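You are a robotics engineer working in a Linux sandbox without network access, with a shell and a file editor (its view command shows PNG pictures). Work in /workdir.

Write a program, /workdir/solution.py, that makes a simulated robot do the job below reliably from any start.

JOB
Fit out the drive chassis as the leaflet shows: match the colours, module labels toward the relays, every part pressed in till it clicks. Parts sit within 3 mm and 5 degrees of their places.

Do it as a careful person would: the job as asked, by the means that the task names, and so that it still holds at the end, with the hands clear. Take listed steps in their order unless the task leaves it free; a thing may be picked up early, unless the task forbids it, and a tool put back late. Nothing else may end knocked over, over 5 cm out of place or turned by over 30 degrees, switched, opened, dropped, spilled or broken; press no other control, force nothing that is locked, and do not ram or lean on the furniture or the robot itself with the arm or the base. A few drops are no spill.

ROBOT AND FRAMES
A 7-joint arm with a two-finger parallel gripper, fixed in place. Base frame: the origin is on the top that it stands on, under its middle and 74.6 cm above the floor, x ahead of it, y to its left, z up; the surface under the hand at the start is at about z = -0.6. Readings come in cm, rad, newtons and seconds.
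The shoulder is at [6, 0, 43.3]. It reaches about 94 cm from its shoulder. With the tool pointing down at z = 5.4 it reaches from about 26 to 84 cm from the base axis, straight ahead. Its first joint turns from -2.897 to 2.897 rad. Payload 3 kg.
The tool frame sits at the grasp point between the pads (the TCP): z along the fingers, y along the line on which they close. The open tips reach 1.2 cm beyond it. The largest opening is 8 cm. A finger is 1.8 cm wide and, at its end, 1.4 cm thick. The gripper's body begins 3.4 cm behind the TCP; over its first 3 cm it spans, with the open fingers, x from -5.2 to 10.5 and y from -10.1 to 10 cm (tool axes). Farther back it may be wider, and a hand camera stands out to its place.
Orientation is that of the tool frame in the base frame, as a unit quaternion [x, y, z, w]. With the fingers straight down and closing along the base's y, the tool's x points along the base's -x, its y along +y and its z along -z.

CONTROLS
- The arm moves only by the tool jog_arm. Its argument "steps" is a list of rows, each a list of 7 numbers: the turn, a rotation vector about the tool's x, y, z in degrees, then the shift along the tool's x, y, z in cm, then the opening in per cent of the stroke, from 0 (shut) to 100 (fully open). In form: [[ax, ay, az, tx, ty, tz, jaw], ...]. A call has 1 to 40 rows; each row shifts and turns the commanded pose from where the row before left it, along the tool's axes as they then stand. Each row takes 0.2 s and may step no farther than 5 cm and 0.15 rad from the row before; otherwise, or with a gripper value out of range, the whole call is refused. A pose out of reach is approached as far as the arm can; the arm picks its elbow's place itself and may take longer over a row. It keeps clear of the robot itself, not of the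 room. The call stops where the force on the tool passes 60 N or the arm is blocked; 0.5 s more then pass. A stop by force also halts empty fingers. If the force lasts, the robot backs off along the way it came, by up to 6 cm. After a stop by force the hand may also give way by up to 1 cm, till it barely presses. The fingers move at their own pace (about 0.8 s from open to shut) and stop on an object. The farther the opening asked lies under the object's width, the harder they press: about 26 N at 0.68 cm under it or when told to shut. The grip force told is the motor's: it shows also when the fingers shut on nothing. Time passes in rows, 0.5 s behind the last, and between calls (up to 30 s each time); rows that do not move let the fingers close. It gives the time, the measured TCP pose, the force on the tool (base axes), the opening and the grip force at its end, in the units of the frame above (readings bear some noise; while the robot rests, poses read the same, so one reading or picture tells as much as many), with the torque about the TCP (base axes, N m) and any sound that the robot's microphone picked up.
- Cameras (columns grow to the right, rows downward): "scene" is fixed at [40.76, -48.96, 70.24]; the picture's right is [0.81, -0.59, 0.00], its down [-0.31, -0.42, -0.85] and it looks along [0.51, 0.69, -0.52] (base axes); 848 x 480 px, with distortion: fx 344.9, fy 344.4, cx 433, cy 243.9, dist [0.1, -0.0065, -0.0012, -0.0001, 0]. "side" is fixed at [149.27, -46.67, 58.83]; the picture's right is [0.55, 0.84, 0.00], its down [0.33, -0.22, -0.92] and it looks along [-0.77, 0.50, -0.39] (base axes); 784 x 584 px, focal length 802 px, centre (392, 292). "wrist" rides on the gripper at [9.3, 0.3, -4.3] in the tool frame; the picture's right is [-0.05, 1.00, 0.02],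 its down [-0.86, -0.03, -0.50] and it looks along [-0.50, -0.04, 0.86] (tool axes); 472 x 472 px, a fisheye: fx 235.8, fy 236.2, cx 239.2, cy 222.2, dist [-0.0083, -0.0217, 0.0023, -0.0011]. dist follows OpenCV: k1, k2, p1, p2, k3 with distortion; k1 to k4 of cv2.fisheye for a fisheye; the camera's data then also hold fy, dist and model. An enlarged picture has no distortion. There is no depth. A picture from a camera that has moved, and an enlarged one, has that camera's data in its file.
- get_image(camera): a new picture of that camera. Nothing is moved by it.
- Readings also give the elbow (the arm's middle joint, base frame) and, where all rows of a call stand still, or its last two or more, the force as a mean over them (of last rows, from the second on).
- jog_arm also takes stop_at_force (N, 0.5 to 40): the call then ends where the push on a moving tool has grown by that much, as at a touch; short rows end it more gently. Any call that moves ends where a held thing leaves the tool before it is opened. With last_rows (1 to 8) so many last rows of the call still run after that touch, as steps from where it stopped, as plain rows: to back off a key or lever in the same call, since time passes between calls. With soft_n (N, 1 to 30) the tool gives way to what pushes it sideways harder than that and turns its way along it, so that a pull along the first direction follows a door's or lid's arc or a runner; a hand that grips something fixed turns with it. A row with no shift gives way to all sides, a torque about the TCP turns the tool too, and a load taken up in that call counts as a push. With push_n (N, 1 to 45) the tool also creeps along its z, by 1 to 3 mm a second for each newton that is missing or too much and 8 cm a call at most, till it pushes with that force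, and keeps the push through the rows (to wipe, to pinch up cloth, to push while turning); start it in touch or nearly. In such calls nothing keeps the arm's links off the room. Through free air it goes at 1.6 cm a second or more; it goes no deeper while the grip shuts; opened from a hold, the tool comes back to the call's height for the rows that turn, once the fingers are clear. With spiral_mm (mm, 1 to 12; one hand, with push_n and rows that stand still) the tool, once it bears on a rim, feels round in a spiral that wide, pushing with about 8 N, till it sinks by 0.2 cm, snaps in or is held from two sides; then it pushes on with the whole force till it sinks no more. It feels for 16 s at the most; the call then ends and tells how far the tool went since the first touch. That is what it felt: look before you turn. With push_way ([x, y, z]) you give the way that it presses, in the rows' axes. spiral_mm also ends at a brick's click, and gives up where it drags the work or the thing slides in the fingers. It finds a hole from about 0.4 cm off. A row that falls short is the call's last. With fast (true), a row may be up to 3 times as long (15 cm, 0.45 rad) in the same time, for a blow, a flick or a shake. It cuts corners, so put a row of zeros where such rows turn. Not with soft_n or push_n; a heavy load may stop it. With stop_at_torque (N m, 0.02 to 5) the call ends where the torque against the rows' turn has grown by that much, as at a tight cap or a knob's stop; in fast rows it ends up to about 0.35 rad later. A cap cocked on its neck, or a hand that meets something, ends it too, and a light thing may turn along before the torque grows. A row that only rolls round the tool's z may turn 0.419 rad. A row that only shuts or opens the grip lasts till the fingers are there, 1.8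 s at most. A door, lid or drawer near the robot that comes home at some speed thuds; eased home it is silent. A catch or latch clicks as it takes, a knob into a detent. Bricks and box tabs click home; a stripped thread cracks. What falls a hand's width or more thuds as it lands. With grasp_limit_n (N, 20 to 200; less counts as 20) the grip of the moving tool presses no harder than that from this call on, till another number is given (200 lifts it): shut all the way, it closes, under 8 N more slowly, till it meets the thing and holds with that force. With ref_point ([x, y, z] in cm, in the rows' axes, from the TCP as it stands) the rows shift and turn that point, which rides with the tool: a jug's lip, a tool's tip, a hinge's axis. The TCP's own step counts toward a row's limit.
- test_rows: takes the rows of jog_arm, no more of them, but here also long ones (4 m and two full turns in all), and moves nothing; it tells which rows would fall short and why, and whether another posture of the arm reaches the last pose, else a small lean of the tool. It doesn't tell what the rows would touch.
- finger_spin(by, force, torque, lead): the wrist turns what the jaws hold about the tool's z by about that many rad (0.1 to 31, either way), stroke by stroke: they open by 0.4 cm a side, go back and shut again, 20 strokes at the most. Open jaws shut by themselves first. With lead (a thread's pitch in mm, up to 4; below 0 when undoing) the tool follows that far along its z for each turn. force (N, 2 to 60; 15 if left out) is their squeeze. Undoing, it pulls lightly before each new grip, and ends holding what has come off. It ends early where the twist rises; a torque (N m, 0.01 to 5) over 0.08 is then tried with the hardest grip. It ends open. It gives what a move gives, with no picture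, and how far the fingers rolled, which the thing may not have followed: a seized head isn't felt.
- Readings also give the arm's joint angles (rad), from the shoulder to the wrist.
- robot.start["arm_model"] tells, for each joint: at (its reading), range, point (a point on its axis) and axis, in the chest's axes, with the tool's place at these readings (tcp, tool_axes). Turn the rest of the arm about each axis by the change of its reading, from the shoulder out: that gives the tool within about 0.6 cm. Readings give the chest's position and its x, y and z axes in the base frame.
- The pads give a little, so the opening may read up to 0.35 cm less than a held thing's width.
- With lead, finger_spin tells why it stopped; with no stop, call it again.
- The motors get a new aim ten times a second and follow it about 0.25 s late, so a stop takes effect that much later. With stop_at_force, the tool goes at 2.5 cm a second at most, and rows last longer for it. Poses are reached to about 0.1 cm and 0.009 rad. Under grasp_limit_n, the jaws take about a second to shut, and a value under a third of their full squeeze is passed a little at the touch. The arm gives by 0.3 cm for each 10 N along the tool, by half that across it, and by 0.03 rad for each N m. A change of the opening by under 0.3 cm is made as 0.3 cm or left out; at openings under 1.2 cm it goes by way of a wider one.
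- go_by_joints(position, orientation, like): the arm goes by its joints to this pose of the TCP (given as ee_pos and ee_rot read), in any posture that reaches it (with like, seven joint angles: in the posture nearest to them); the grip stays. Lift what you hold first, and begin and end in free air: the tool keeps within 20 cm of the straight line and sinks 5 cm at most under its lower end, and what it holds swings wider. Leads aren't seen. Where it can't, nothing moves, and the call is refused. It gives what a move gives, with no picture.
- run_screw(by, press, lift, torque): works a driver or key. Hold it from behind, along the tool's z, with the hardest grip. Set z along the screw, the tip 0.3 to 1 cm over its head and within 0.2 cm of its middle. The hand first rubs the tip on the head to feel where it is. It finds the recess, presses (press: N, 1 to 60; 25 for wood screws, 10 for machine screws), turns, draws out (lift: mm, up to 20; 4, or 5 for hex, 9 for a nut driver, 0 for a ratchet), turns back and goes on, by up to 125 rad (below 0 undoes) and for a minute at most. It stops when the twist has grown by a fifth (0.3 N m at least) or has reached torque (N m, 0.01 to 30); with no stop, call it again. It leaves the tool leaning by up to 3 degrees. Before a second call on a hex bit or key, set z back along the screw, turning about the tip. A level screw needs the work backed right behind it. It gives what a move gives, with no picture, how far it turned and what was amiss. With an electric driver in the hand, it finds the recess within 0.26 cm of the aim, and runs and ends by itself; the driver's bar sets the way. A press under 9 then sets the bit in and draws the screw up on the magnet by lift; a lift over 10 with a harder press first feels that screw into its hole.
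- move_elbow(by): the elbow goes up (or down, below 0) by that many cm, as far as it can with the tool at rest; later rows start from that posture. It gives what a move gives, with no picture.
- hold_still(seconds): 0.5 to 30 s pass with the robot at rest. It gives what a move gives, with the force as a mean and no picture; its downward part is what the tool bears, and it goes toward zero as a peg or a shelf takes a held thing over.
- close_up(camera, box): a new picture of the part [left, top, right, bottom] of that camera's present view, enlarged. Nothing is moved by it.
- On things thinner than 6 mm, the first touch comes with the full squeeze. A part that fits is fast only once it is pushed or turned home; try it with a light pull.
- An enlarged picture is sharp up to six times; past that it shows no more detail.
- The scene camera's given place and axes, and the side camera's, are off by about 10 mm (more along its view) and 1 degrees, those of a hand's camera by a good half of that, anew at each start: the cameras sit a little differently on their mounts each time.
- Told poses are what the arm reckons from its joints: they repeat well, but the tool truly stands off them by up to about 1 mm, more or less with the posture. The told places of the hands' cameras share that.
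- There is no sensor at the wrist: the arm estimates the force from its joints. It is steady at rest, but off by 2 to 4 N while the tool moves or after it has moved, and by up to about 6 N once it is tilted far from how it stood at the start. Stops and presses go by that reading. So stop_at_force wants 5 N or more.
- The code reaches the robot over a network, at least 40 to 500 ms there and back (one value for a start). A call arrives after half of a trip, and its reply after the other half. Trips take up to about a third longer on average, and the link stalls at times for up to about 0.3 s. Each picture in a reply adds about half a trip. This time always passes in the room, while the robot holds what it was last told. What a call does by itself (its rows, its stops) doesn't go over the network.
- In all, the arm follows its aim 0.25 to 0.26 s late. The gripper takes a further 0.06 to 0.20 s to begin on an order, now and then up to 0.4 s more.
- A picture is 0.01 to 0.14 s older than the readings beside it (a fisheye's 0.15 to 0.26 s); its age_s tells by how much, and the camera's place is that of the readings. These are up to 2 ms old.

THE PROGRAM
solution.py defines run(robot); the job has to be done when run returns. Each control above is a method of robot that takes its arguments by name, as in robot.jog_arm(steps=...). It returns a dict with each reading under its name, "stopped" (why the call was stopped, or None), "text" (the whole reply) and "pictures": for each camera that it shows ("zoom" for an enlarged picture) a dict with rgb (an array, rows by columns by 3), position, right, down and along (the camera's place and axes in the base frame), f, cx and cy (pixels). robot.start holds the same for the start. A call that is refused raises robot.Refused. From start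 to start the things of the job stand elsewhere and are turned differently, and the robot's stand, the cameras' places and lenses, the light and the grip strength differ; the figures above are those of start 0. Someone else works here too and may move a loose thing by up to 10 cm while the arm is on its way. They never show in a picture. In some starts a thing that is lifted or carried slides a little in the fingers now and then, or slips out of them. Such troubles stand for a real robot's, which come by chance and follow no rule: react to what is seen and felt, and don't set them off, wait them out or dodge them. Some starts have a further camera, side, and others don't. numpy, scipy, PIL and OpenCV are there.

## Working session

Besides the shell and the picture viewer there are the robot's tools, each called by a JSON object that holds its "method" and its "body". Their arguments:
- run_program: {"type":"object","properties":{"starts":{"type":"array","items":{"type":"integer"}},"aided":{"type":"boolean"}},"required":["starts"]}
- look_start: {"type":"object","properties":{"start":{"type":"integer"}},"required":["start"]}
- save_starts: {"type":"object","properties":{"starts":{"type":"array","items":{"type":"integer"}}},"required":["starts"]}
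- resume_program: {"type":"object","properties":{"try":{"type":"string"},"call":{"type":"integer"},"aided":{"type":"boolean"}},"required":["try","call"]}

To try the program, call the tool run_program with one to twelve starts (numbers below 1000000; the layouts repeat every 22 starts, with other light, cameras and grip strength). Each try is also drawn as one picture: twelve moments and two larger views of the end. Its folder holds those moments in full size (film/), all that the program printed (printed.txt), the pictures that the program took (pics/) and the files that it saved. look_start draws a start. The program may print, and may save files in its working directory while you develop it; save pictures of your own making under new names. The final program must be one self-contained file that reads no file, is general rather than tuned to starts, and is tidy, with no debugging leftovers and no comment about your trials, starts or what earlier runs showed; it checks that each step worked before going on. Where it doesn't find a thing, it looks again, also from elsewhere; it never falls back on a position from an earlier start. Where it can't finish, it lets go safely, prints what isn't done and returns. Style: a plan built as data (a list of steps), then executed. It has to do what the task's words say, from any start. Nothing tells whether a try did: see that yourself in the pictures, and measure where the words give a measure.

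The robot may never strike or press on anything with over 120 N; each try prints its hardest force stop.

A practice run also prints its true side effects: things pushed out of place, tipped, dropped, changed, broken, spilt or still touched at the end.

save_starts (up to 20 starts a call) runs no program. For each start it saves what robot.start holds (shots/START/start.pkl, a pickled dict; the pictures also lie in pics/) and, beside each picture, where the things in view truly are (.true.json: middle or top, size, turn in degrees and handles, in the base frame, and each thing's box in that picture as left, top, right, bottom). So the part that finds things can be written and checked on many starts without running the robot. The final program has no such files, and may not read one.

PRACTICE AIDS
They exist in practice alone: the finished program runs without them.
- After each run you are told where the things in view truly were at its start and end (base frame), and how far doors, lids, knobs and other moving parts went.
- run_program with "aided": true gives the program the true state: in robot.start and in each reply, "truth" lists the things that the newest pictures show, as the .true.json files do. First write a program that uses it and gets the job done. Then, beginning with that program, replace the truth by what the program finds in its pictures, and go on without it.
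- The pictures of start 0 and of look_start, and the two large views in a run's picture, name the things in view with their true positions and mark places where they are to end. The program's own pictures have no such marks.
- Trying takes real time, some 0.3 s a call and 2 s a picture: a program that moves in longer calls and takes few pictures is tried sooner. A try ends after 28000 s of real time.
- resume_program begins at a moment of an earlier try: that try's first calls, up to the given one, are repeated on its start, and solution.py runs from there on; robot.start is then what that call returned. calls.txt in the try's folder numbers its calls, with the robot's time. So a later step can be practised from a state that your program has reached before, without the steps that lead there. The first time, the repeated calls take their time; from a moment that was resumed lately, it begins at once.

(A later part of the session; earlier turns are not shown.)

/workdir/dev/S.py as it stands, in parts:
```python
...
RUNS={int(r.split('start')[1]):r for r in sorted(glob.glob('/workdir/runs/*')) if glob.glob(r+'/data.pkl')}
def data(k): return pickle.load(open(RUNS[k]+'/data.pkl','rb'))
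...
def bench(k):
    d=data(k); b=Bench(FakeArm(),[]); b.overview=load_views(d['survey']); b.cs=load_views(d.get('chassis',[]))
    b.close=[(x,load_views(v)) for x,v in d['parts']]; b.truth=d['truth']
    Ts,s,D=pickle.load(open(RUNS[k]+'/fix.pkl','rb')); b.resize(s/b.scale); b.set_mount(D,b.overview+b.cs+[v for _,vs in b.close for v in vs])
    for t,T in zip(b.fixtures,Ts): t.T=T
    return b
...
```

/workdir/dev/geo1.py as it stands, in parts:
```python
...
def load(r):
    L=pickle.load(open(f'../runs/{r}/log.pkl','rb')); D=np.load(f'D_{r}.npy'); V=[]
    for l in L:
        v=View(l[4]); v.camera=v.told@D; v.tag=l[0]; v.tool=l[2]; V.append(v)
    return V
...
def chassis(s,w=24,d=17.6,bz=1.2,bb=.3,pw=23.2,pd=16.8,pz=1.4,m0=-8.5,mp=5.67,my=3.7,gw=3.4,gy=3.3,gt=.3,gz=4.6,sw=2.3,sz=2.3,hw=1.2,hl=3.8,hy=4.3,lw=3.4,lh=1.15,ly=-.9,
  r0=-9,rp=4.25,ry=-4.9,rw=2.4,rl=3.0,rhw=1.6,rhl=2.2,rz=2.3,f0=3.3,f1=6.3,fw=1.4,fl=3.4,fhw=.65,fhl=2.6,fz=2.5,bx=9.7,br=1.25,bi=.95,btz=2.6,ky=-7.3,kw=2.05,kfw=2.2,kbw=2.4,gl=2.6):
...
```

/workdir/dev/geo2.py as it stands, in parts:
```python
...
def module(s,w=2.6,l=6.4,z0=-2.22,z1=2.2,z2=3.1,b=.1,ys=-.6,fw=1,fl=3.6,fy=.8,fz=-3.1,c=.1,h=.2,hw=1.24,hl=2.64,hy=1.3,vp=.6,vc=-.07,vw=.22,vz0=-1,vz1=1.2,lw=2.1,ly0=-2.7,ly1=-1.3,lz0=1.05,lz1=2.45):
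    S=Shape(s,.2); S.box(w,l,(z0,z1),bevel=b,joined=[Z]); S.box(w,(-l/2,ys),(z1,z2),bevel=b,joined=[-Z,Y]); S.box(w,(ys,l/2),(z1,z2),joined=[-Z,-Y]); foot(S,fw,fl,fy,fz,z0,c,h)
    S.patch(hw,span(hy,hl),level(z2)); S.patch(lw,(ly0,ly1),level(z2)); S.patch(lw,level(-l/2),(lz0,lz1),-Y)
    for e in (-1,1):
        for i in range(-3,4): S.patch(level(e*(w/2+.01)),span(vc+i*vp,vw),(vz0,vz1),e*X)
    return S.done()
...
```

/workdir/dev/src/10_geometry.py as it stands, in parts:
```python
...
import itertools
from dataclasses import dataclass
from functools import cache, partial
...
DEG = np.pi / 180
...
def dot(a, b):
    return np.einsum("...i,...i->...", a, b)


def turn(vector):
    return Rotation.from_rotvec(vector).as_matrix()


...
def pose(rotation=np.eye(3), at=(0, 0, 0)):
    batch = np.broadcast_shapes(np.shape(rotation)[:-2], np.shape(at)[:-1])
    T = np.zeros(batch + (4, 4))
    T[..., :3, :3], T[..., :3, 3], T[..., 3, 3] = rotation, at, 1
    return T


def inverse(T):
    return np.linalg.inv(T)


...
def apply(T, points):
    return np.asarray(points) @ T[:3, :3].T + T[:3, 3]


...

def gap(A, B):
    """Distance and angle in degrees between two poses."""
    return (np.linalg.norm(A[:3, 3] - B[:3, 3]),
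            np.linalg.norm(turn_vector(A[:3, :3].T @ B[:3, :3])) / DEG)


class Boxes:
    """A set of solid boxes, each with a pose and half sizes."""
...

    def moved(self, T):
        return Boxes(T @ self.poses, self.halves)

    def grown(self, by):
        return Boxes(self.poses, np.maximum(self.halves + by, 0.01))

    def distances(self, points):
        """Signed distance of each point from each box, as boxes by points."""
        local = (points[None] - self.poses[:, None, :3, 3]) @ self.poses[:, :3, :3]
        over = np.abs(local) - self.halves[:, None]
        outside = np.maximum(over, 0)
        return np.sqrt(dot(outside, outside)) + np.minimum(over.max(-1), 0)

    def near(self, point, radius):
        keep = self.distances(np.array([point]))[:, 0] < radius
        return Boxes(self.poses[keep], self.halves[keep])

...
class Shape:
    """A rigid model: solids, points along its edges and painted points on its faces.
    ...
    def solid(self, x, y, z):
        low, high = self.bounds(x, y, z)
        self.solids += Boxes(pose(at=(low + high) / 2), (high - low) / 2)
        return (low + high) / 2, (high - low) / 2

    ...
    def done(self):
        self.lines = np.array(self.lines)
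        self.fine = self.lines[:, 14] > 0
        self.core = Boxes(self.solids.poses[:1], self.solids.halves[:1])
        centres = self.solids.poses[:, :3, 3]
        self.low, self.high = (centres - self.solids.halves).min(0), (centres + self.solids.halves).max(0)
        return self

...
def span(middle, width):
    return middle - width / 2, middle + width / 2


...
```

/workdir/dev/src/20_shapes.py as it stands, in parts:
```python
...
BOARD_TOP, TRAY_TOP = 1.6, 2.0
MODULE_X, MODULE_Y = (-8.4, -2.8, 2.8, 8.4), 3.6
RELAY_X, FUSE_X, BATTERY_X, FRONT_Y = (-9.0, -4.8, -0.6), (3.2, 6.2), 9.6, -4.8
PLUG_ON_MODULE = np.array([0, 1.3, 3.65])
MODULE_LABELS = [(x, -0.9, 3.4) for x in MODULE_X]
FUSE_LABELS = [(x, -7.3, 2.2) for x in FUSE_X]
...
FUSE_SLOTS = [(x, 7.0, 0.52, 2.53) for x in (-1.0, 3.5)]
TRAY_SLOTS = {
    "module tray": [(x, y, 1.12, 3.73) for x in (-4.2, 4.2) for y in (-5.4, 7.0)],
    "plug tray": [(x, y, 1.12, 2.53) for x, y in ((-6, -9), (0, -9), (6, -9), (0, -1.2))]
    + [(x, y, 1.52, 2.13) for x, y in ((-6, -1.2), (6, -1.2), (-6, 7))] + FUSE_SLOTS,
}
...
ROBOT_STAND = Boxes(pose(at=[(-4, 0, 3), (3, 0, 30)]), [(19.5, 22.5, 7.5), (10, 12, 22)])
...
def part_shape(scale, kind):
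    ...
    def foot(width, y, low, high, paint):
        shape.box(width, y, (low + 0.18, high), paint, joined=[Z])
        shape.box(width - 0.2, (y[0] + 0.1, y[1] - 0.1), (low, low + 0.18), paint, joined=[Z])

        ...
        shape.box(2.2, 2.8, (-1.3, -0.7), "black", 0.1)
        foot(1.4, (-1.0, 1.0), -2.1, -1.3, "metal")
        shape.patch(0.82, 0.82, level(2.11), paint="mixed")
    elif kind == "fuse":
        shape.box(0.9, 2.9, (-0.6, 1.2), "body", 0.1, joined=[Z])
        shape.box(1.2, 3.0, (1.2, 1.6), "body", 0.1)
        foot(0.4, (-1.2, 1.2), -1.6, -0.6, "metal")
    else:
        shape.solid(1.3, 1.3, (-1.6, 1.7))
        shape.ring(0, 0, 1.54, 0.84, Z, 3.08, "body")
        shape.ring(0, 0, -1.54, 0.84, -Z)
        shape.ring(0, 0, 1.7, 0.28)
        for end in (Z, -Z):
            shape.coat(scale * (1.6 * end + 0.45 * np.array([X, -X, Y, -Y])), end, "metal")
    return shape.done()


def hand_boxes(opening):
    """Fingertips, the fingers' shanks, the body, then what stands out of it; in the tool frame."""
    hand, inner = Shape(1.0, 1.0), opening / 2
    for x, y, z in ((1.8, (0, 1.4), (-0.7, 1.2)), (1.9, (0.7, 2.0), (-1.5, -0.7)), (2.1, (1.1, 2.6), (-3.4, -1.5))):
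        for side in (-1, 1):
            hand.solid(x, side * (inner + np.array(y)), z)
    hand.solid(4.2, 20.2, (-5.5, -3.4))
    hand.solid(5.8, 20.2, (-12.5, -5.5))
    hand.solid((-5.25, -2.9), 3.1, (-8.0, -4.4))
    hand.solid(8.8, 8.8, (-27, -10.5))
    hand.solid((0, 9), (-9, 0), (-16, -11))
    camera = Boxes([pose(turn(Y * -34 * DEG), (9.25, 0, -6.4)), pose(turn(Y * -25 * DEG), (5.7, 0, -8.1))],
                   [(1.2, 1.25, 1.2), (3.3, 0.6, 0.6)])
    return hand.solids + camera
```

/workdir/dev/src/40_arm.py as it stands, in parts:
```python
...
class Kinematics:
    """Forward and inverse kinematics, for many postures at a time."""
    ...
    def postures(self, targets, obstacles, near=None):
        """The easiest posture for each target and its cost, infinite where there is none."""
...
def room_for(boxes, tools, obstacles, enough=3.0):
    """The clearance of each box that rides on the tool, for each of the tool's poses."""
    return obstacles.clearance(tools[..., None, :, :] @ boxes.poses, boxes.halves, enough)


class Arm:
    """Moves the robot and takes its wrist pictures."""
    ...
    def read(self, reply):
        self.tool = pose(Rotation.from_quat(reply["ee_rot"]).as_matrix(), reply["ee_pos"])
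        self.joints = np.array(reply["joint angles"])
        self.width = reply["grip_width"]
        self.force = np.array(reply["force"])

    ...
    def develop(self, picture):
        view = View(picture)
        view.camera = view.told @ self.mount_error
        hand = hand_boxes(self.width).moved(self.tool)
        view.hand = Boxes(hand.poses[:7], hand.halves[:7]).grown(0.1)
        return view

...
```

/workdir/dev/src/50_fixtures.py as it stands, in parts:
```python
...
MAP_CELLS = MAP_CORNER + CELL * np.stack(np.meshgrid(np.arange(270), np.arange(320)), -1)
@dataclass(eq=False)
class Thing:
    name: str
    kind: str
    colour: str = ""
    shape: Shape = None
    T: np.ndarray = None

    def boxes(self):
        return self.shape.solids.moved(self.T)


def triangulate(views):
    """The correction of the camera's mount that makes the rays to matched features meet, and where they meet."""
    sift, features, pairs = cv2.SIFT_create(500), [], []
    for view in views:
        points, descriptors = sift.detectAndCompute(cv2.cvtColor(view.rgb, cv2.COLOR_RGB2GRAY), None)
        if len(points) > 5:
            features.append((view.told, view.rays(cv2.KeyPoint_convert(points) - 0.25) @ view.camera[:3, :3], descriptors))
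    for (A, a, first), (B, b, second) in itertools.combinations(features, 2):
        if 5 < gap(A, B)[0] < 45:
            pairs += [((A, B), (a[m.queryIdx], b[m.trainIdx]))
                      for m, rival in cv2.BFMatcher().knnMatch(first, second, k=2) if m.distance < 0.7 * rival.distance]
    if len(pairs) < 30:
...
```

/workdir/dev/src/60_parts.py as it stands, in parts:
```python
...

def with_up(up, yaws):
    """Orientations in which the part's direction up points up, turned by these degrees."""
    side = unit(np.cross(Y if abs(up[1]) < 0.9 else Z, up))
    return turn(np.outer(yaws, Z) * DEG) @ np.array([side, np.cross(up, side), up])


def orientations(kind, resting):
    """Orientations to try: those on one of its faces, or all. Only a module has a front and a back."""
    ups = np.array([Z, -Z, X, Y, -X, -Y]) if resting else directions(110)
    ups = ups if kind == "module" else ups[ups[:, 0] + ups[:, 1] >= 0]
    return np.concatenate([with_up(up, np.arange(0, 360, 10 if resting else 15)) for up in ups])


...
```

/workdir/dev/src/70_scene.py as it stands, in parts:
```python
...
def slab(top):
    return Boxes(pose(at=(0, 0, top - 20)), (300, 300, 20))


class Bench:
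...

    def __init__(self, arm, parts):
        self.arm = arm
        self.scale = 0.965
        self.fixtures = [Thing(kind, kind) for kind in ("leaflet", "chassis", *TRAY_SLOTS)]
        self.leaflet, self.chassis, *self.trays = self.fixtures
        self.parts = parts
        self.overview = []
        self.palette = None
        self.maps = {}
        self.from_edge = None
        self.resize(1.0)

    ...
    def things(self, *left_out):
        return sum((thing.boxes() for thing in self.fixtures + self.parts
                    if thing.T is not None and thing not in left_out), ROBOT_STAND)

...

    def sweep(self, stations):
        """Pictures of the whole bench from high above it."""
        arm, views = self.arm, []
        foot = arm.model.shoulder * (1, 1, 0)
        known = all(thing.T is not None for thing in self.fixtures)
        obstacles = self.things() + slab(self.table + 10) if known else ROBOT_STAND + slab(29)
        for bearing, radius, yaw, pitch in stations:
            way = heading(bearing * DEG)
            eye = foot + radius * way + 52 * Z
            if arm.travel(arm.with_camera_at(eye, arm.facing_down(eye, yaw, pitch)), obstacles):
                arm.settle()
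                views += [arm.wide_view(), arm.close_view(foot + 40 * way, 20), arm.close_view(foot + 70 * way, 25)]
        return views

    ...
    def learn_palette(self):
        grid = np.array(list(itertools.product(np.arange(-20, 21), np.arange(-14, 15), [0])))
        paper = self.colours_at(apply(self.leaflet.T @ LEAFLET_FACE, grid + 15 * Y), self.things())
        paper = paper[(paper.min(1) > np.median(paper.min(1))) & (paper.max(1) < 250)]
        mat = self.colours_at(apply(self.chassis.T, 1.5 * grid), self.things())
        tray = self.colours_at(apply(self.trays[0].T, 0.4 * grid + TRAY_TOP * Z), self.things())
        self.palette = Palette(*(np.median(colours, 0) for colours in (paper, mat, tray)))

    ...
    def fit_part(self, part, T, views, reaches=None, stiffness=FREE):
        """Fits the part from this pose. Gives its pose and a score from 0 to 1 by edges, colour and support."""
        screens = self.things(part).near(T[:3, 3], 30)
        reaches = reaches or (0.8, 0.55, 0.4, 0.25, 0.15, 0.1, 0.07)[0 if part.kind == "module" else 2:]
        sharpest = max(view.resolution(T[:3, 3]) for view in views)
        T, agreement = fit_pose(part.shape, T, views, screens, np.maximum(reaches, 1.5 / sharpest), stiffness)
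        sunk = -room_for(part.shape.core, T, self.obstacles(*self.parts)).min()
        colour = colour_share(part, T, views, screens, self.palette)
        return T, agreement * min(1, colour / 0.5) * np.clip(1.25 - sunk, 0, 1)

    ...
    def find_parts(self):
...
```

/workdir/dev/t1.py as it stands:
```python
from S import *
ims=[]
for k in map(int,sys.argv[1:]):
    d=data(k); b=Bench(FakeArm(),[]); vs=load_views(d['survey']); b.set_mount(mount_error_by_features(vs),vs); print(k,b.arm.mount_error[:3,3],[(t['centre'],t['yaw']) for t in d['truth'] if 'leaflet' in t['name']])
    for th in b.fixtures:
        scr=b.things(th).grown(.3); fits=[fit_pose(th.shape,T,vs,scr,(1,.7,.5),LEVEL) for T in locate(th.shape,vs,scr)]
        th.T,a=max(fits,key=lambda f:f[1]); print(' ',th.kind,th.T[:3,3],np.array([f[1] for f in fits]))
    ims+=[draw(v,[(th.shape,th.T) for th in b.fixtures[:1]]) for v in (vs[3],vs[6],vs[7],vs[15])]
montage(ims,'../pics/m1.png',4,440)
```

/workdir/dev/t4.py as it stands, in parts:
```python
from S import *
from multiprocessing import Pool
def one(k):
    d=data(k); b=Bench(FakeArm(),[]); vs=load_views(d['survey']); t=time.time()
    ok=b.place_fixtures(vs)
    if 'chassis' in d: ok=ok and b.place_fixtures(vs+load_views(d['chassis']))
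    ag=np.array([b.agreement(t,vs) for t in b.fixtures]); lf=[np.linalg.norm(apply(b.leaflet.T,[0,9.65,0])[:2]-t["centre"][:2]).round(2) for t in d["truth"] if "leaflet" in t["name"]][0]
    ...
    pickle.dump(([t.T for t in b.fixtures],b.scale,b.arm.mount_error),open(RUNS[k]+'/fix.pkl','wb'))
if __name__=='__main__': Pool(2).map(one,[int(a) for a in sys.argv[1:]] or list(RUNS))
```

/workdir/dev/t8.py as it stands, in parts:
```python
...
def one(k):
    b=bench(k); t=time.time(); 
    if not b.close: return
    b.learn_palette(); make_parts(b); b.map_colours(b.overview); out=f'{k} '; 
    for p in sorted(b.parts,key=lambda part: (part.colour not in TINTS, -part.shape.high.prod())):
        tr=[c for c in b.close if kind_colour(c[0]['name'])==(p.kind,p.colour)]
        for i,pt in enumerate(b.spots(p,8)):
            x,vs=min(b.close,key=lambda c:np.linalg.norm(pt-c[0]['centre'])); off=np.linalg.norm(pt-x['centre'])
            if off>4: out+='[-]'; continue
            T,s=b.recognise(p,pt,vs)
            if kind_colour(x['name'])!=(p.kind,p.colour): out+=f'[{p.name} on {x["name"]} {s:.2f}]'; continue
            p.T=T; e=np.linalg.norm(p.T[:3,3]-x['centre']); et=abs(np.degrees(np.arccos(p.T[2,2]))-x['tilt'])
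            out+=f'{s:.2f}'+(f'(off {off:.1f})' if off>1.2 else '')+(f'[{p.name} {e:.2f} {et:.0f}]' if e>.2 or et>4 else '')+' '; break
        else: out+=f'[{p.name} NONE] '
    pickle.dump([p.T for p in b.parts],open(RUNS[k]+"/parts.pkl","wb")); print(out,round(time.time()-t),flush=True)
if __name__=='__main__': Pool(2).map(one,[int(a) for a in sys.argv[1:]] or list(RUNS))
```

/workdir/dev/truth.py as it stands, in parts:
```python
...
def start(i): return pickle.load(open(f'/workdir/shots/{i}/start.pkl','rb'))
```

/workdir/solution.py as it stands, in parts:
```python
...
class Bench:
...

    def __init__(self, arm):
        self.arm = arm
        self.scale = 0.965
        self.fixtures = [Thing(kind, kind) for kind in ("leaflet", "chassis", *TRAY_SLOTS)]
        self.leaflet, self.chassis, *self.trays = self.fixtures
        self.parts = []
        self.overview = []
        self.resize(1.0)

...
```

```bash
cd /workdir/dev
python3 - <<'EOF'
p='src/20_shapes.py'; s=open(p).read()
s=s.replace("        shape.solid(1.3, 1.3, (-1.6, 1.7))\n","        for x, y in ((1.25, 1.25), (1.68, 0.6), (0.6, 1.68)):\n            shape.solid(x, y, (-1.6, 1.7))\n")
s=s.replace("def hand_boxes(opening):","@cache\ndef hand_boxes(opening):")
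open(p,'w').write(s)
p='src/50_fixtures.py'; s=open(p).read()
s=s.replace('''class Thing:
    name: str
    kind: str
    colour: str = ""
    shape: Shape = None
    T: np.ndarray = None

    def boxes(self):
        return self.shape.solids.moved(self.T)
''','''class Thing:
    """A fixture, or a part with the thing that takes it and its place in that, at full size."""
    name: str
    kind: str
    colour: str = ""
    holder: "Thing" = None
    place: tuple = ()
    shape: Shape = None
    T: np.ndarray = None
    seated: bool = False

    def boxes(self):
        return self.shape.solids.moved(self.T)

    def poses_in(self, holder, place):
        """The part upright at this place of the holder, each way round that looks the same."""
        step = {"module": 360, "battery": 30}.get(self.kind, 180)
        return holder.T @ pose(with_up(Z, range(0, 360, step)), self.shape.scale * np.array(place))

    def seats(self):
        return self.poses_in(self.holder, self.place)
''')
open(p,'w').write(s)
p='src/60_parts.py'; s=open(p).read()
a=s.index("def with_up("); b=s.index("def orientations(")
w=s[a:b]; s=s[:a]+s[b:]
open(p,'w').write(s)
p='src/10_geometry.py'; s=open(p).read()
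s=s.replace("def gap(A, B):",w+"def gap(A, B):")
s=s.replace('''    def distances(self, points):''','''    def reach(self, way):
        """How far each box reaches in this direction."""
        return self.poses[:, :3, 3] @ way + dot(np.abs(way @ self.poses[:, :3, :3]), self.halves)

    def distances(self, points):''')
s=s.replace('''    def moved(self, T):
        return Boxes(T''','''    def __getitem__(self, chosen):
        return Boxes(self.poses[chosen], self.halves[chosen])

    def moved(self, T):
        return Boxes(T''')
s=s.replace('''        keep = self.distances(np.array([point]))[:, 0] < radius
        return Boxes(self.poses[keep], self.halves[keep])''','''        return self[self.distances(np.array([point]))[:, 0] < radius]''')
s=s.replace("        self.core = Boxes(self.solids.poses[:1], self.solids.halves[:1])\n","")
open(p,'w').write(s)
p='src/70_scene.py'; s=open(p).read()
s=s.replace("part.shape.core","part.shape.solids[:1]")
s=s.replace("def __init__(self, arm, parts):","def __init__(self, arm):").replace("        self.parts = parts\n","        self.parts = []\n")
open(p,'w').write(s)
p='src/40_arm.py'; s=open(p).read()
s=s.replace('''        hand = hand_boxes(self.width).moved(self.tool)
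        view.hand = Boxes(hand.poses[:7], hand.halves[:7]).grown(0.1)
''','''        view.hand = hand_boxes(self.width)[:7].moved(self.tool).grown(0.1)
''')
open(p,'w').write(s)
EOF
sed -i 's/Bench(FakeArm(),\[\])/Bench(FakeArm())/' S.py t4.py t1.py
cat > src/80_planning.py <<'EOF'
# ---------------------------------------------------------------- choosing grips and places

PAD = np.array(list(itertools.product(np.linspace(-0.8, 0.8, 9), [0], np.linspace(-0.5, 1.1, 9))))
PAD_MIDDLE, PAD_AREA = 0.3, 3.24
EXTRA_MOVE = 3.0


@dataclass
class Grips:
    """Ways to hold a part: tool poses in its frame, its width there, the opening to come with, and costs."""
    tools: np.ndarray
    widths: np.ndarray
    openings: np.ndarray
    square: np.ndarray
    costs: np.ndarray

    def __getitem__(self, chosen):
        return Grips(*(column[chosen] for column in vars(self).values()))

    def charged(self, extra):
        """These grips at a further cost, without those for which it is infinite."""
        return replace(self, costs=self.costs + extra)[np.isfinite(extra)]


def groups_of(rows):
    """The first of each kind of equal rows, and each row's kind."""
    _, first, kinds = np.unique(np.round(rows).astype(int), axis=0, return_index=True, return_inverse=True)
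    return first, kinds


def grips_across(shape, axis, square):
    """Grips that close along this axis of the part, from all round it."""
    solids = shape.solids
    high, low = solids.reach(axis).max(), -solids.reach(-axis).max()
    step = 0.4 * np.sqrt(shape.high[2])
    across = np.arange(-5, 6) * 0.16 * (shape.high[0] + 0.5)
    along = np.arange(-3, 4) * step * (1.3 if shape.high[2] > 2.5 else 1)
    if abs(axis[2]) > 0.1:
        middles = [x * X + y * np.cross(axis, X) for x in across for y in along[1::2]]
    elif axis[1]:
        middles = [x * X + z * Z for x in across for z in along[1:]]
    else:
        middles = [y * Y + z * Z for y in along[1::2] for z in along[1:]]
    first = with_up(axis, [0])[0, 0]
    axes = np.concatenate([turn(np.outer(np.arange(0, 360, 7.5 if square else 15) * DEG, axis))
                           @ np.column_stack([np.cross(way, first), way, first]) for way in (axis, -axis)])
    middles = np.array(middles)[:, None] + (high + low) / 2 * axis
    tools = pose(axes, middles - PAD_MIDDLE * axes[:, :, 2]).reshape(-1, 4, 4)
    tools = tools[room_for(hand_boxes(high - low)[6:], tools, solids).min(1) > 0.3]

    pads = (PAD @ tools[:, :3, :3].transpose(0, 2, 1) + tools[:, None, :3, 3]).reshape(-1, 3)
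    area = PAD_AREA
    for way in (axis, -axis):
        faces = [solids[i] for i in np.flatnonzero(solids.reach(way) > solids.reach(way).max() - 0.17)]
        touched = [face.distances(pads + np.outer((face.poses[0, :3, 3] - pads) @ axis, axis))[0] < 0 for face in faces]
        area = np.minimum(area, PAD_AREA * np.any(touched, 0).reshape(len(tools), -1).mean(1))
    lever = np.linalg.norm(tools[:, :3, 3] + PAD_MIDDLE * tools[:, :3, 2], axis=1)
    costs = 1.2 / (area + 1e-6) + 0.2 * lever + (5 if not square else 0.7 if axis[2] else 0)
    return tools[area > 0.2], high - low, costs[area > 0.2]


@cache
def grips_for(shape, kind):
    """Grips on a part's opposite faces, and slanted ones that only serve to fetch it from a tight place."""
    if kind == "battery":
        tools, width, costs = grips_across(shape, X, True)
        middle = np.abs(tools[:, 1, 3] + PAD_MIDDLE * tools[:, 1, 2]) < 0.1
        sets = [(spin @ tools[middle], width, costs[middle], True) for spin in pose(with_up(Z, range(0, 180, 30)))]
    else:
        axes = [(axis, True) for axis in (X, Y, Z)] + [(turn(X * angle * DEG) @ Y, False) for angle in (-67, -45, -22, 22, 45, 67)]
        sets = [(*grips_across(shape, axis, square), square) for axis, square in axes]
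    tools, widths, costs, square = zip(*sets)
    counts = [len(c) for c in costs]
    widths = np.repeat(widths, counts)
    return Grips(np.concatenate(tools), widths, widths + 1.0, np.repeat(square, counts), np.concatenate(costs))[widths < 7.5]


def tightness(tools, openings, obstacles, boxes=slice(None)):
    """A cost for how close the hand comes to the obstacles, infinite where it would touch them."""
    costs, fingers = np.zeros(len(tools)), (np.arange(len(hand_boxes(0).poses)) < 6)[boxes]
    for opening in np.unique(openings):
        chosen = openings == opening
        spare = room_for(hand_boxes(opening)[boxes], tools[chosen], obstacles, 1.6) - np.where(fingers, 0.08, 0.2)
        costs[chosen] = np.where(spare < 0, np.inf, 2 * np.exp(-spare.clip(0) / np.where(fingers, 0.12, 0.35))).max(1)
    return costs


@dataclass
class Goal:
    """Poses that a part may be put in, and what it costs to finish from each. A holder has a hole for it."""
    poses: np.ndarray
    costs: np.ndarray
    floor: float
    holder: Thing = None


@dataclass
class Move:
    cost: float
    grip: Grips
    T: np.ndarray
    holder: Thing


class Planner:
    """Plans the next move of a part: into its seat, else to stand it up, else to lay it where it can be stood up."""

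    def __init__(self, bench, part):
        self.bench, self.part, self.model = bench, part, bench.arm.model
        self.things, self.table = bench.things(part), slab(bench.table)
        self.grips = grips_for(part.shape, part.kind)

    def strain(self, tools):
        """The arm's cost for these tool poses; poses that are nearly the same share it."""
        if not len(tools):
            return np.zeros(0)
        first, kinds = groups_of(np.c_[20 * tools[:, :3, 1], 20 * tools[:, :3, 2]])
        typical = tools[first]
        typical[:, :3, 3] = [tools[kinds == kind, :3, 3].mean(0) for kind in range(len(first))]
        return self.model.postures(typical, self.things + self.table)[1][kinds]

    def picks(self, things):
        """The grips with which the part can be taken from where it is, among these things."""
        T, grips = self.part.T, self.grips
        grips = grips[grips.tools[:, :3, 2] @ T[2, :3] < -0.45]
        grips = grips.charged(tightness(T @ grips.tools, grips.openings, self.table))
        openings = np.minimum(grips.widths + np.array([[1.6], [0.9], [0.5]]), Arm.STROKE)
        costs = np.array([tightness(T @ grips.tools, opening + 0.1, things) + extra
                          for opening, extra in zip(openings, (0, 0.4, 1.5))])
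        grips = replace(grips, openings=np.choose(costs.argmin(0), openings)).charged(costs.min(0))
        tools = T @ grips.tools
        return grips.charged(self.strain(tools) + 1 + tools[:, 2, 2])

    def price(self, grips, goal):
        """The cost of each grip at each pose of the goal. Only the likelier grips are worked out."""
        prices = np.full((len(grips.costs), len(goal.poses)), np.inf)
        tools = goal.poses[0] @ grips.tools
        likely = np.flatnonzero(tools[:, 2, 2] < -0.45)
        tools, openings = tools[likely], grips.widths[likely] + 0.9
        floor = slab(goal.floor)
        overhanging = 1 + tightness(tools, openings, floor, slice(8)) + tightness(tools, openings, self.table)
        guess = grips.costs[likely] + np.minimum(tightness(tools, openings, floor), overhanging)
        kinds = groups_of(np.c_[20 * tools[:, :3, 1], 20 * tools[:, :3, 2]])[1]
        for kind in np.unique(kinds):
            guess[kinds == kind] += 0.3 * guess[kinds == kind].argsort().argsort()
        likely = likely[guess.argsort()[:min(400 // len(goal.poses), np.isfinite(guess).sum())]]

        tools = (goal.poses @ grips.tools[likely, None]).reshape(-1, 4, 4)
        costs = tightness(tools, np.repeat(grips.widths[likely] + 0.9, len(goal.poses)), self.things + self.table)
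        costs[np.isfinite(costs)] += self.strain(tools[np.isfinite(costs)])
        prices[likely] = costs.reshape(-1, len(goal.poses)) + grips.costs[likely, None] + goal.costs
        return prices

    def free_spots(self, count):
        """Roomy points on the mat and on the trays' tops, well within reach, and their costs."""
        bench, radius = self.bench, np.linalg.norm(self.part.shape.high[1:])
        cells = MAP_CELLS[::3, ::3][bench.from_edge[::3, ::3] > 10]
        points = np.c_[cells, np.full(len(cells), bench.table)]
        room = sum((thing.boxes() for thing in bench.trays), Boxes()).distances(points + Z).min(0) - radius
        for tray in bench.trays:
            local = apply(inverse(tray.T), points)[:, :2] / bench.scale
            slots = np.array(TRAY_SLOTS[tray.kind])
            from_slots = (np.abs(local[:, None] - slots[:, :2]) - slots[:, 2:] / 2).max(2).min(1)
            on_top = (np.abs(local) < np.array([10, 13]) - radius).all(1) & (from_slots > min(radius, 3))
            points[on_top, 2], room[on_top] = bench.table + tray.shape.high[2], np.inf
        others = bench.things(self.part, *bench.trays)
        room = np.minimum(room, others.distances(points + Z).min(0) - radius)
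        tall = (others + bench.planned()).distances(points + 8 * Z).min(0)
        overhead = (ROBOT_STAND + bench.leaflet.boxes()).distances(points + 12 * Z).min(0)
        costs = (((np.linalg.norm(cells - self.model.shoulder[:2], axis=1) - 55) / 13) ** 2
                 + 3 * np.exp(-tall / 7) + 4 * np.exp(-overhead / 12) + 4 * np.exp(-room / 2)
                 + 0.012 * np.linalg.norm(points - self.part.T[:3, 3], axis=1)
                 + 0.012 * np.linalg.norm(points - bench.chassis.T[:3, 3], axis=1) + np.where(room > 2.5, 0, np.inf))
        for _ in range(count):
            best = costs.argmin()
            if np.isfinite(costs[best]):
                yield points[best], costs[best]
                costs[np.linalg.norm(points - points[best], axis=1) < 9] = np.inf

    def rests(self, up):
        """Goals on free flat spots, with this direction of the part pointing up."""
        height, turns = self.part.shape.solids.reach(-up).max(), with_up(up, range(0, 360, 30))
        return [Goal(pose(turns, point + height * Z), np.full(len(turns), cost), point[2])
                for point, cost in self.free_spots(3)]

    def stands(self):
        """Goals in which the part stands. A fuse's blade is too thin for that without a slot."""
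        if self.part.kind != "fuse":
            return self.rests(Z)
        bench, goals = self.bench, []
        tray, others = bench.trays[1], bench.things(self.part, *bench.fixtures)
        for x, y, _, _ in FUSE_SLOTS:
            poses = self.part.poses_in(tray, (x, y, TRAY_TOP + SHOULDERS["fuse"]))
            if others.distances(poses[:1, :3, 3]).min() > 1.6:
                goals.append(Goal(poses, np.zeros(2), bench.table + tray.shape.high[2], tray))
        return goals

    def leading_to(self, goals, next_goals, grips):
        """The goals, charged with the cost of going on from them to the next goals by these grips."""
        if not goals or not next_goals:
            return []
        grips = grips[grips.tools[:, :3, 2] @ goals[0].poses[0, 2, :3] < -0.45]
        grips = grips[np.isfinite(tightness(goals[0].poses[0] @ grips.tools, grips.openings, slab(goals[0].floor)))]
        onward = np.min([self.price(grips, goal).min(1) for goal in next_goals], 0)
        grips = grips.charged(onward - grips.costs + EXTRA_MOVE)
        return [replace(goal, costs=self.price(grips, goal).min(0, initial=np.inf)) for goal in goals]

    def for_seating(self, grips):
        """The grips that can push the part home: from above, and best over its foot."""
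        lean, aside = 1 + grips.tools[:, 2, 2], np.linalg.norm(grips.tools[:, :2, 3], axis=1)
        endwise = np.abs(grips.tools[:, 1, 1]) * (self.part.kind != "battery")
        return grips.charged(np.where(grips.square & (lean < 0.16), 12 * lean + 0.6 * aside + endwise, np.inf))

    def stages(self, grips, seating):
        """Yields the grips and goals for one move, each stage a move farther from the seat than the last."""
        part, square = self.part, self.grips[self.grips.square]
        seat = part.seats() if part.holder.seated else part.poses_in(self.bench.chassis, np.add(part.holder.place, part.place))
        seat = [Goal(seat, np.zeros(len(seat)), self.bench.table, part.holder)]
        if seating:
            yield self.for_seating(grips), seat
        stands = self.leading_to(self.stands(), seat, self.for_seating(square))
        yield grips[grips.square], stands
        up = part.T[2, :3]
        yield grips, [goal for side in (X, -X) if side @ up > -0.5
                      for goal in self.leading_to(self.rests(side), stands, square)]
        face = max((X, -X, Y, -Y, Z, -Z), key=up.dot)
        yield grips, [replace(goal, costs=goal.costs + 10 * EXTRA_MOVE) for goal in self.rests(face)]

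    def choose(self, grips, seating=True):
        """The best move with one of these grips, or None."""
        best = None
        for usable, goals in self.stages(grips, seating) if len(grips.costs) else ():
            for goal in goals if len(usable.costs) else ():
                prices = self.price(usable, goal)
                grip, place = np.unravel_index(prices.argmin(), prices.shape)
                if prices[grip, place] < (best.cost if best else np.inf):
                    best = Move(prices[grip, place], usable[grip], goal.poses[place], goal.holder)
            if best and best.cost < min((goal.costs.min() for goal in goals), default=0) + grips.costs.min() + 2 * EXTRA_MOVE:
                break
        return best


EOF
python3 - <<'EOF'
p='/workdir/dev/src/20_shapes.py'; s=open(p).read()
s=s.replace("PLUG_ON_MODULE = np.array([0, 1.3, 3.65])\n","PLUG_ON_MODULE = (0, 1.3, 3.65)\nSHOULDERS = {\"module\": 2.2, \"plug\": 0.55, \"relay\": 1.3, \"fuse\": 0.6}\n")
open(p,'w').write(s)
p='/workdir/dev/src/70_scene.py'; s=open(p).read()
s=s.replace('''    def sweep(self''','''    def planned(self):
        """The room that the modules take up once they and their plugs are in."""
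        block = Shape(self.scale, 1.0)
        block.solid(2 * MODULE_X[-1] + 2.6, span(MODULE_Y, 6.4), (0, 8.0))
        block.solid(2 * MODULE_X[-1] + 1.6, span(MODULE_Y + PLUG_ON_MODULE[1], 3.2), (0, 9.9))
        return block.solids.moved(self.chassis.T)

    def sweep(self''')
s=s.replace('''[Thing(kind, kind) for kind''','''[Thing(kind, kind, seated=True) for kind''')
open(p,'w').write(s)
EOF
cat > src/90_job.py <<'EOF'
# ---------------------------------------------------------------- the job

MODULE_COLOURS, FUSE_COLOURS = ("white", "orange", "yellow", "teal"), ("red", "blue")


def kit(chassis, module_colours, fuse_colours):
    """The parts in the leaflet's order."""
    modules = [Thing(f"{colour} module", "module", colour, chassis, (x, MODULE_Y, 4.8))
               for colour, x in zip(module_colours, MODULE_X)]
    return (modules
            + [Thing(f"{module.colour} plug", "plug", module.colour, module, PLUG_ON_MODULE) for module in modules]
            + [Thing(f"relay K{i}", "relay", "grey", chassis, (x, FRONT_Y, 3.78)) for i, x in enumerate(RELAY_X, 1)]
            + [Thing(f"{colour} fuse", "fuse", colour, chassis, (x, FRONT_Y, 3.28)) for colour, x in zip(fuse_colours, FUSE_X)]
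            + [Thing("battery", "battery", "purple", chassis, (BATTERY_X, FRONT_Y, 3.25))])
EOF
cat >> S.py <<'EOF'
import truth
def planning_bench(k):
    b=bench(k); b.arm.model=Kinematics(truth.start(k%22)); b.learn_palette(); b.parts=kit(b.chassis,MODULE_COLOURS,FUSE_COLOURS)
    b.find=lambda p:None; b.find_parts()
    for p,T in zip(b.parts,pickle.load(open(RUNS[k]+'/parts.pkl','rb'))): p.T=T
    return b
def say(p,m):
    if m is None: return 'NONE'
    t=p.T@m.grip.tools; u=m.T@m.grip.tools; ax=abs(m.grip.tools[:3,1]); sg=lambda t:'%+d'%(np.degrees(np.arccos(-t[2,2]))*np.sign(t[2,0]))
    return f"{'xyz'[ax.argmax()] if m.grip.square else 'D'}{sg(t)}/{sg(u)}{'' if m.grip.openings-m.grip.widths>1.2 else '!' if m.grip.openings-m.grip.widths>.7 else '!!'}>{'seat' if m.holder is p.holder else 'slot' if m.holder else 'stand' if m.T[2,2]>.9 else 'lie'}:{m.cost:.0f}"
EOF
cat > t10.py <<'EOF'
from S import *
from multiprocessing import Pool
def one(k):
    if not glob.glob(RUNS[k]+'/parts.pkl'): return
    b=planning_bench(k); t=time.time(); out=f'{k} '
    for p in b.parts:
        out+=f'| {p.kind[0].upper()} '
        for it in range(5):
            pl=Planner(b,p); m=pl.choose(pl.picks(pl.things)); out+=say(p,m)+' '
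            if m is None: break
            p.T=m.T
            if m.holder is p.holder: break
        p.T=p.seats()[0]; p.seated=True
    print(out.replace('x+0/+0>seat','S').replace('x-0/-0>seat','S'),round(time.time()-t),flush=True)
if __name__=='__main__': Pool(2).map(one,[int(a) for a in sys.argv[1:]] or list(RUNS),1)
EOF
export OMP_NUM_THREADS=1 OPENBLAS_NUM_THREADS=1; python3 t10.py 110 111 2>&1 | tail -20
```

```text
  File "/workdir/dev/sol.py", line 1406, in picks
    grips = grips.charged(tightness(T @ grips.tools, grips.openings, self.table))
  File "/workdir/dev/sol.py", line 1302, in charged
    return replace(self, costs=self.costs + extra)[np.isfinite(extra)]
           ^^^^^^^
NameError: name 'replace' is not defined
"""

The above exception was the direct cause of the following exception:

Traceback (most recent call last):
  File "/workdir/dev/t10.py", line 15, in <module>
    if __name__=='__main__': Pool(2).map(one,[int(a) for a in sys.argv[1:]] or list(RUNS),1)
                             ~~~~~~~~~~~^^^^^^^^^^^^^^^^^^^^^^^^^^^^^^^^^^^^^^^^^^^^^^^^^^^^
NameError: name 'replace' is not defined
```

```bash
cd /workdir/dev; sed -i 's/^from dataclasses import dataclass/from dataclasses import dataclass, replace/' src/10_geometry.py
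export OMP_NUM_THREADS=1 OPENBLAS_NUM_THREADS=1; timeout 560 python3 t10.py 2>&1 | tail -20
```

```text
110 | M y-29/+60>stand:7 S:1 | M z+0/+0>lie:13 y-30/+60>stand:6 S:1 | M y+7/+7>lie:11 y-30/+60>stand:6 S:1 | M y+0/+0>lie:12 y-30/+60>stand:6 S:1 | P y+0/+0>lie:13 y-30/+60>stand:8 S:1 | P S:1 | P D+0/+0>lie:19 y-30/+60>stand:8 S:1 | P z-7/-7>lie:15 y-30/+60>stand:8 S:1 | R x-7/-7>seat:1 | R y-16/-15>lie:15 y-30/+60>stand:7 S:2 | R D+30/+30>lie:22 y-30/+60>stand:7 S:2 | F NONE | F y-5/+0>lie:33 y+0/+0>lie:32 y+0/+0>lie:32 y+0/+0>lie:32 y+0/+0>lie:32 | B y-15/-14>seat:3  32
112 | M y+45/-45>stand:6 S:1 | M y+0/+0>lie:11 y-37/+52>stand:6 S:1 | M y-30/+60>stand:6 S:1 | M y-7/-7>lie:11 y-30/+60>stand:6 S:1 | P y-7/-7>lie:14 y-30/+60>stand:7 S:1 | P y+0/+0!>lie:13 y-30/+60>stand:6 S:1 | P x-1/+0>seat:1 | P z+7/+7>lie:14 y-30/+60>stand:7 S:1 | R z-7/-7>lie:15 y+45/-45>stand:6 S:1 | R S:2 | R S:2 | F z-4/+0>lie:37 y+0/+0>lie:32 y+0/+0>lie:32 y+0/+0>lie:32 y+0/+0>lie:32 | F x+7/+7>stand:32 x+7/+7>stand:31 x+7/+7>stand:31 x+7/+7>stand:31 x+7/+7>stand:31 | B S:2  42
111 | M y-7/-7>lie:11 y-30/+60>stand:6 S:1 | M S:1 | M S:1 | M y-15/-15>lie:11 y-37/+52>stand:6 S:1 | P y-7/-7>lie:14 y-30/+60>stand:7 S:1 | P S:1 | P S:1 | P y-29/+60!>stand:9 S:1 | R y-6/-7>lie:12 y+45/-45>stand:6 x+7/+7>seat:1 | R S:2 | R S:2 | F y+3/+7>lie:34 y+0/+0>lie:33 y+0/+0>lie:33 y+0/+0>lie:33 y+0/+0>lie:33 | F x+0/+0>stand:32 x+0/+0>stand:32 x+0/+0>stand:32 x+0/+0>stand:32 x+0/+0>stand:32 | B S:3  34
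113 | M S:1 | M S:1 | M y+45/-45>stand:7 S:1 | M S:1 | P y+0/+0>lie:13 y+60/-30>seat:7 | P z+0/+0>lie:14 y+60/-30>seat:7 | P S:1 | P S:1 | R z+1/+0>lie:14 y+45/-45>stand:7 S:1 | R D+30/+30>lie:20 y+45/-45>stand:8 S:3 | R x-22/-22>seat:4 | F NONE | F y-4/+0>lie:34 y+0/+0>lie:33 y+0/+0>lie:33 y+0/+0>lie:33 y+0/+0>lie:33 | B S:3  24
116 | M S:1 | M y+37/-52!>stand:9 S:1 | M y-29/+60>stand:7 S:1 | M y+37/-52>stand:7 S:1 | P S:1 | P z+0/+0>lie:14 y-30/+60>stand:7 S:1 | P S:1 | P y+0/+0>lie:13 y-30/+60>stand:7 S:1 | R z-8/-7>lie:13 y+45/-45>stand:6 S:1 | R S:2 | R y+14/+15>stand:7 S:2 | F y+3/+7>lie:33 y+0/+0>lie:33 y+0/+0>lie:33 y+0/+0>lie:33 y+0/+0>lie:33 | F y-2/-7>lie:34 y+0/+0>lie:33 y+0/+0>lie:33 y+0/+0>lie:33 y+0/+0>lie:33 | B S:3  32
114 | M y-29/+60>stand:6 S:1 | M y-30/+60>stand:6 S:1 | M y+37/-52>stand:7 S:1 | M z+12/+0>lie:14 y-37/+52>stand:6 S:1 | P y+0/+0>lie:13 y-30/+60>stand:7 S:1 | P y+0/+0>lie:13 y-30/+60>stand:7 S:1 | P z+7/+7!>lie:15 y-30/+60>stand:7 S:1 | P y+0/+0>lie:13 y-30/+60>stand:7 S:1 | R z+1/+0>lie:15 y+60/-30>seat:6 | R z+1/+0!>lie:15 y+45/-45>stand:8 S:2 | R S:2 | F y+2/+7>lie:34 y+0/+0>lie:33 y+0/+0>lie:33 y+0/+0>lie:33 y+0/+0>lie:33 | F z-8/-7>lie:40 y+0/+0>lie:33 y+0/+0>lie:33 y+0/+0>lie:33 y+0/+0>lie:33 | B y+0/+0>seat:3  42
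117 | M S:1 | M y+0/+0!>lie:13 y-30/+60>stand:6 S:1 | M S:1 | M S:1 | P z+7/+7!!>lie:18 y-30/+60>stand:7 S:1 | P y-29/+60>stand:8 S:1 | P S:1 | P z+0/+0>lie:15 y-30/+60>stand:7 S:1 | R S:1 | R S:2 | R z+8/+7>lie:15 y+45/-45>stand:9 S:2 | F y+3/+7>lie:33 y+0/+0>lie:33 y+0/+0>lie:33 y+0/+0>lie:33 y+0/+0>lie:33 | F z-5/+0>lie:37 y+0/+0>lie:33 y+0/+0>lie:33 y+0/+0>lie:33 y+0/+0>lie:33 | B y+0/+0>seat:3  32
118 | M S:1 | M S:1 | M y-29/+60>stand:7 S:1 | M S:1 | P y-29/+60>stand:7 S:1 | P y-15/-15!>lie:14 y+60/-30>seat:7 | P S:1 | P y+0/+0>lie:12 y-30/+60>stand:7 S:1 | R z-8/-7>lie:15 y+60/-30>seat:7 | R S:2 | R S:2 | F NONE | F y+25/+30>lie:37 y+0/+0>lie:33 y+0/+0>lie:33 y+0/+0>lie:33 y+0/+0>lie:33 | B y+0/+0>seat:3  23
119 | M S:1 | M S:1 | M S:1 | M S:1 | P y-7/-7>lie:13 y-30/+60>stand:7 S:1 | P y-8/-7>lie:14 y-30/+60>stand:7 S:1 | P S:1 | P S:1 | R D-14/-15>lie:20 y+45/-45>stand:6 S:1 | R S:2 | R S:2 | F y+0/+0>stand:33 x+0/+0>stand:32 x+0/+0>stand:32 x+0/+0>stand:32 x+0/+0>stand:32 | F NONE | B y+0/+0>seat:3  24
129 | M NONE | M x+7/+7>seat:2 | M y-30/+60>stand:6 S:1 | M S:1 | P y-7/-7>lie:15 y-30/+60>stand:8 S:1 | P y+7/+7>lie:14 y-30/+60>stand:8 S:1 | P x-7/-7>seat:2 | P y-8/-7>lie:14 y-30/+60>stand:8 S:1 | R x-7/-7>seat:2 | R z-7/-7>lie:17 y-30/+60>stand:8 S:2 | R z+7/+7>lie:15 y-30/+60>stand:8 S:2 | F y+2/+7!>lie:34 y+0/+0>lie:32 y+0/+0>lie:32 y+0/+0>lie:32 y+0/+0>lie:32 | F y+2/+7>lie:34 y+0/+0>lie:32 y+0/+0>lie:32 y+0/+0>lie:32 y+0/+0>lie:32 | B x+37/+37>stand:33 y+0/+0>seat:3  32
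131 | M S:1 | M y+4/-7>lie:11 y-30/+60>stand:6 S:1 | M y-29/+60>stand:7 S:1 | M S:1 | P NONE | P y+14/+15>lie:13 y-30/+60>stand:7 S:1 | P S:1 | P y+15/+15>lie:14 y-30/+60>stand:7 S:1 | R S:1 | R x+0/+0>stand:32 x+0/+0>stand:31 x+0/+0>stand:31 x+0/+0>stand:31 x+0/+0>stand:31 | R x+0/+0>stand:32 x+0/+0>stand:31 x+0/+0>stand:31 x+0/+0>stand:31 x+0/+0>stand:31 | F NONE | F NONE | B y+0/+0>seat:3  41
```

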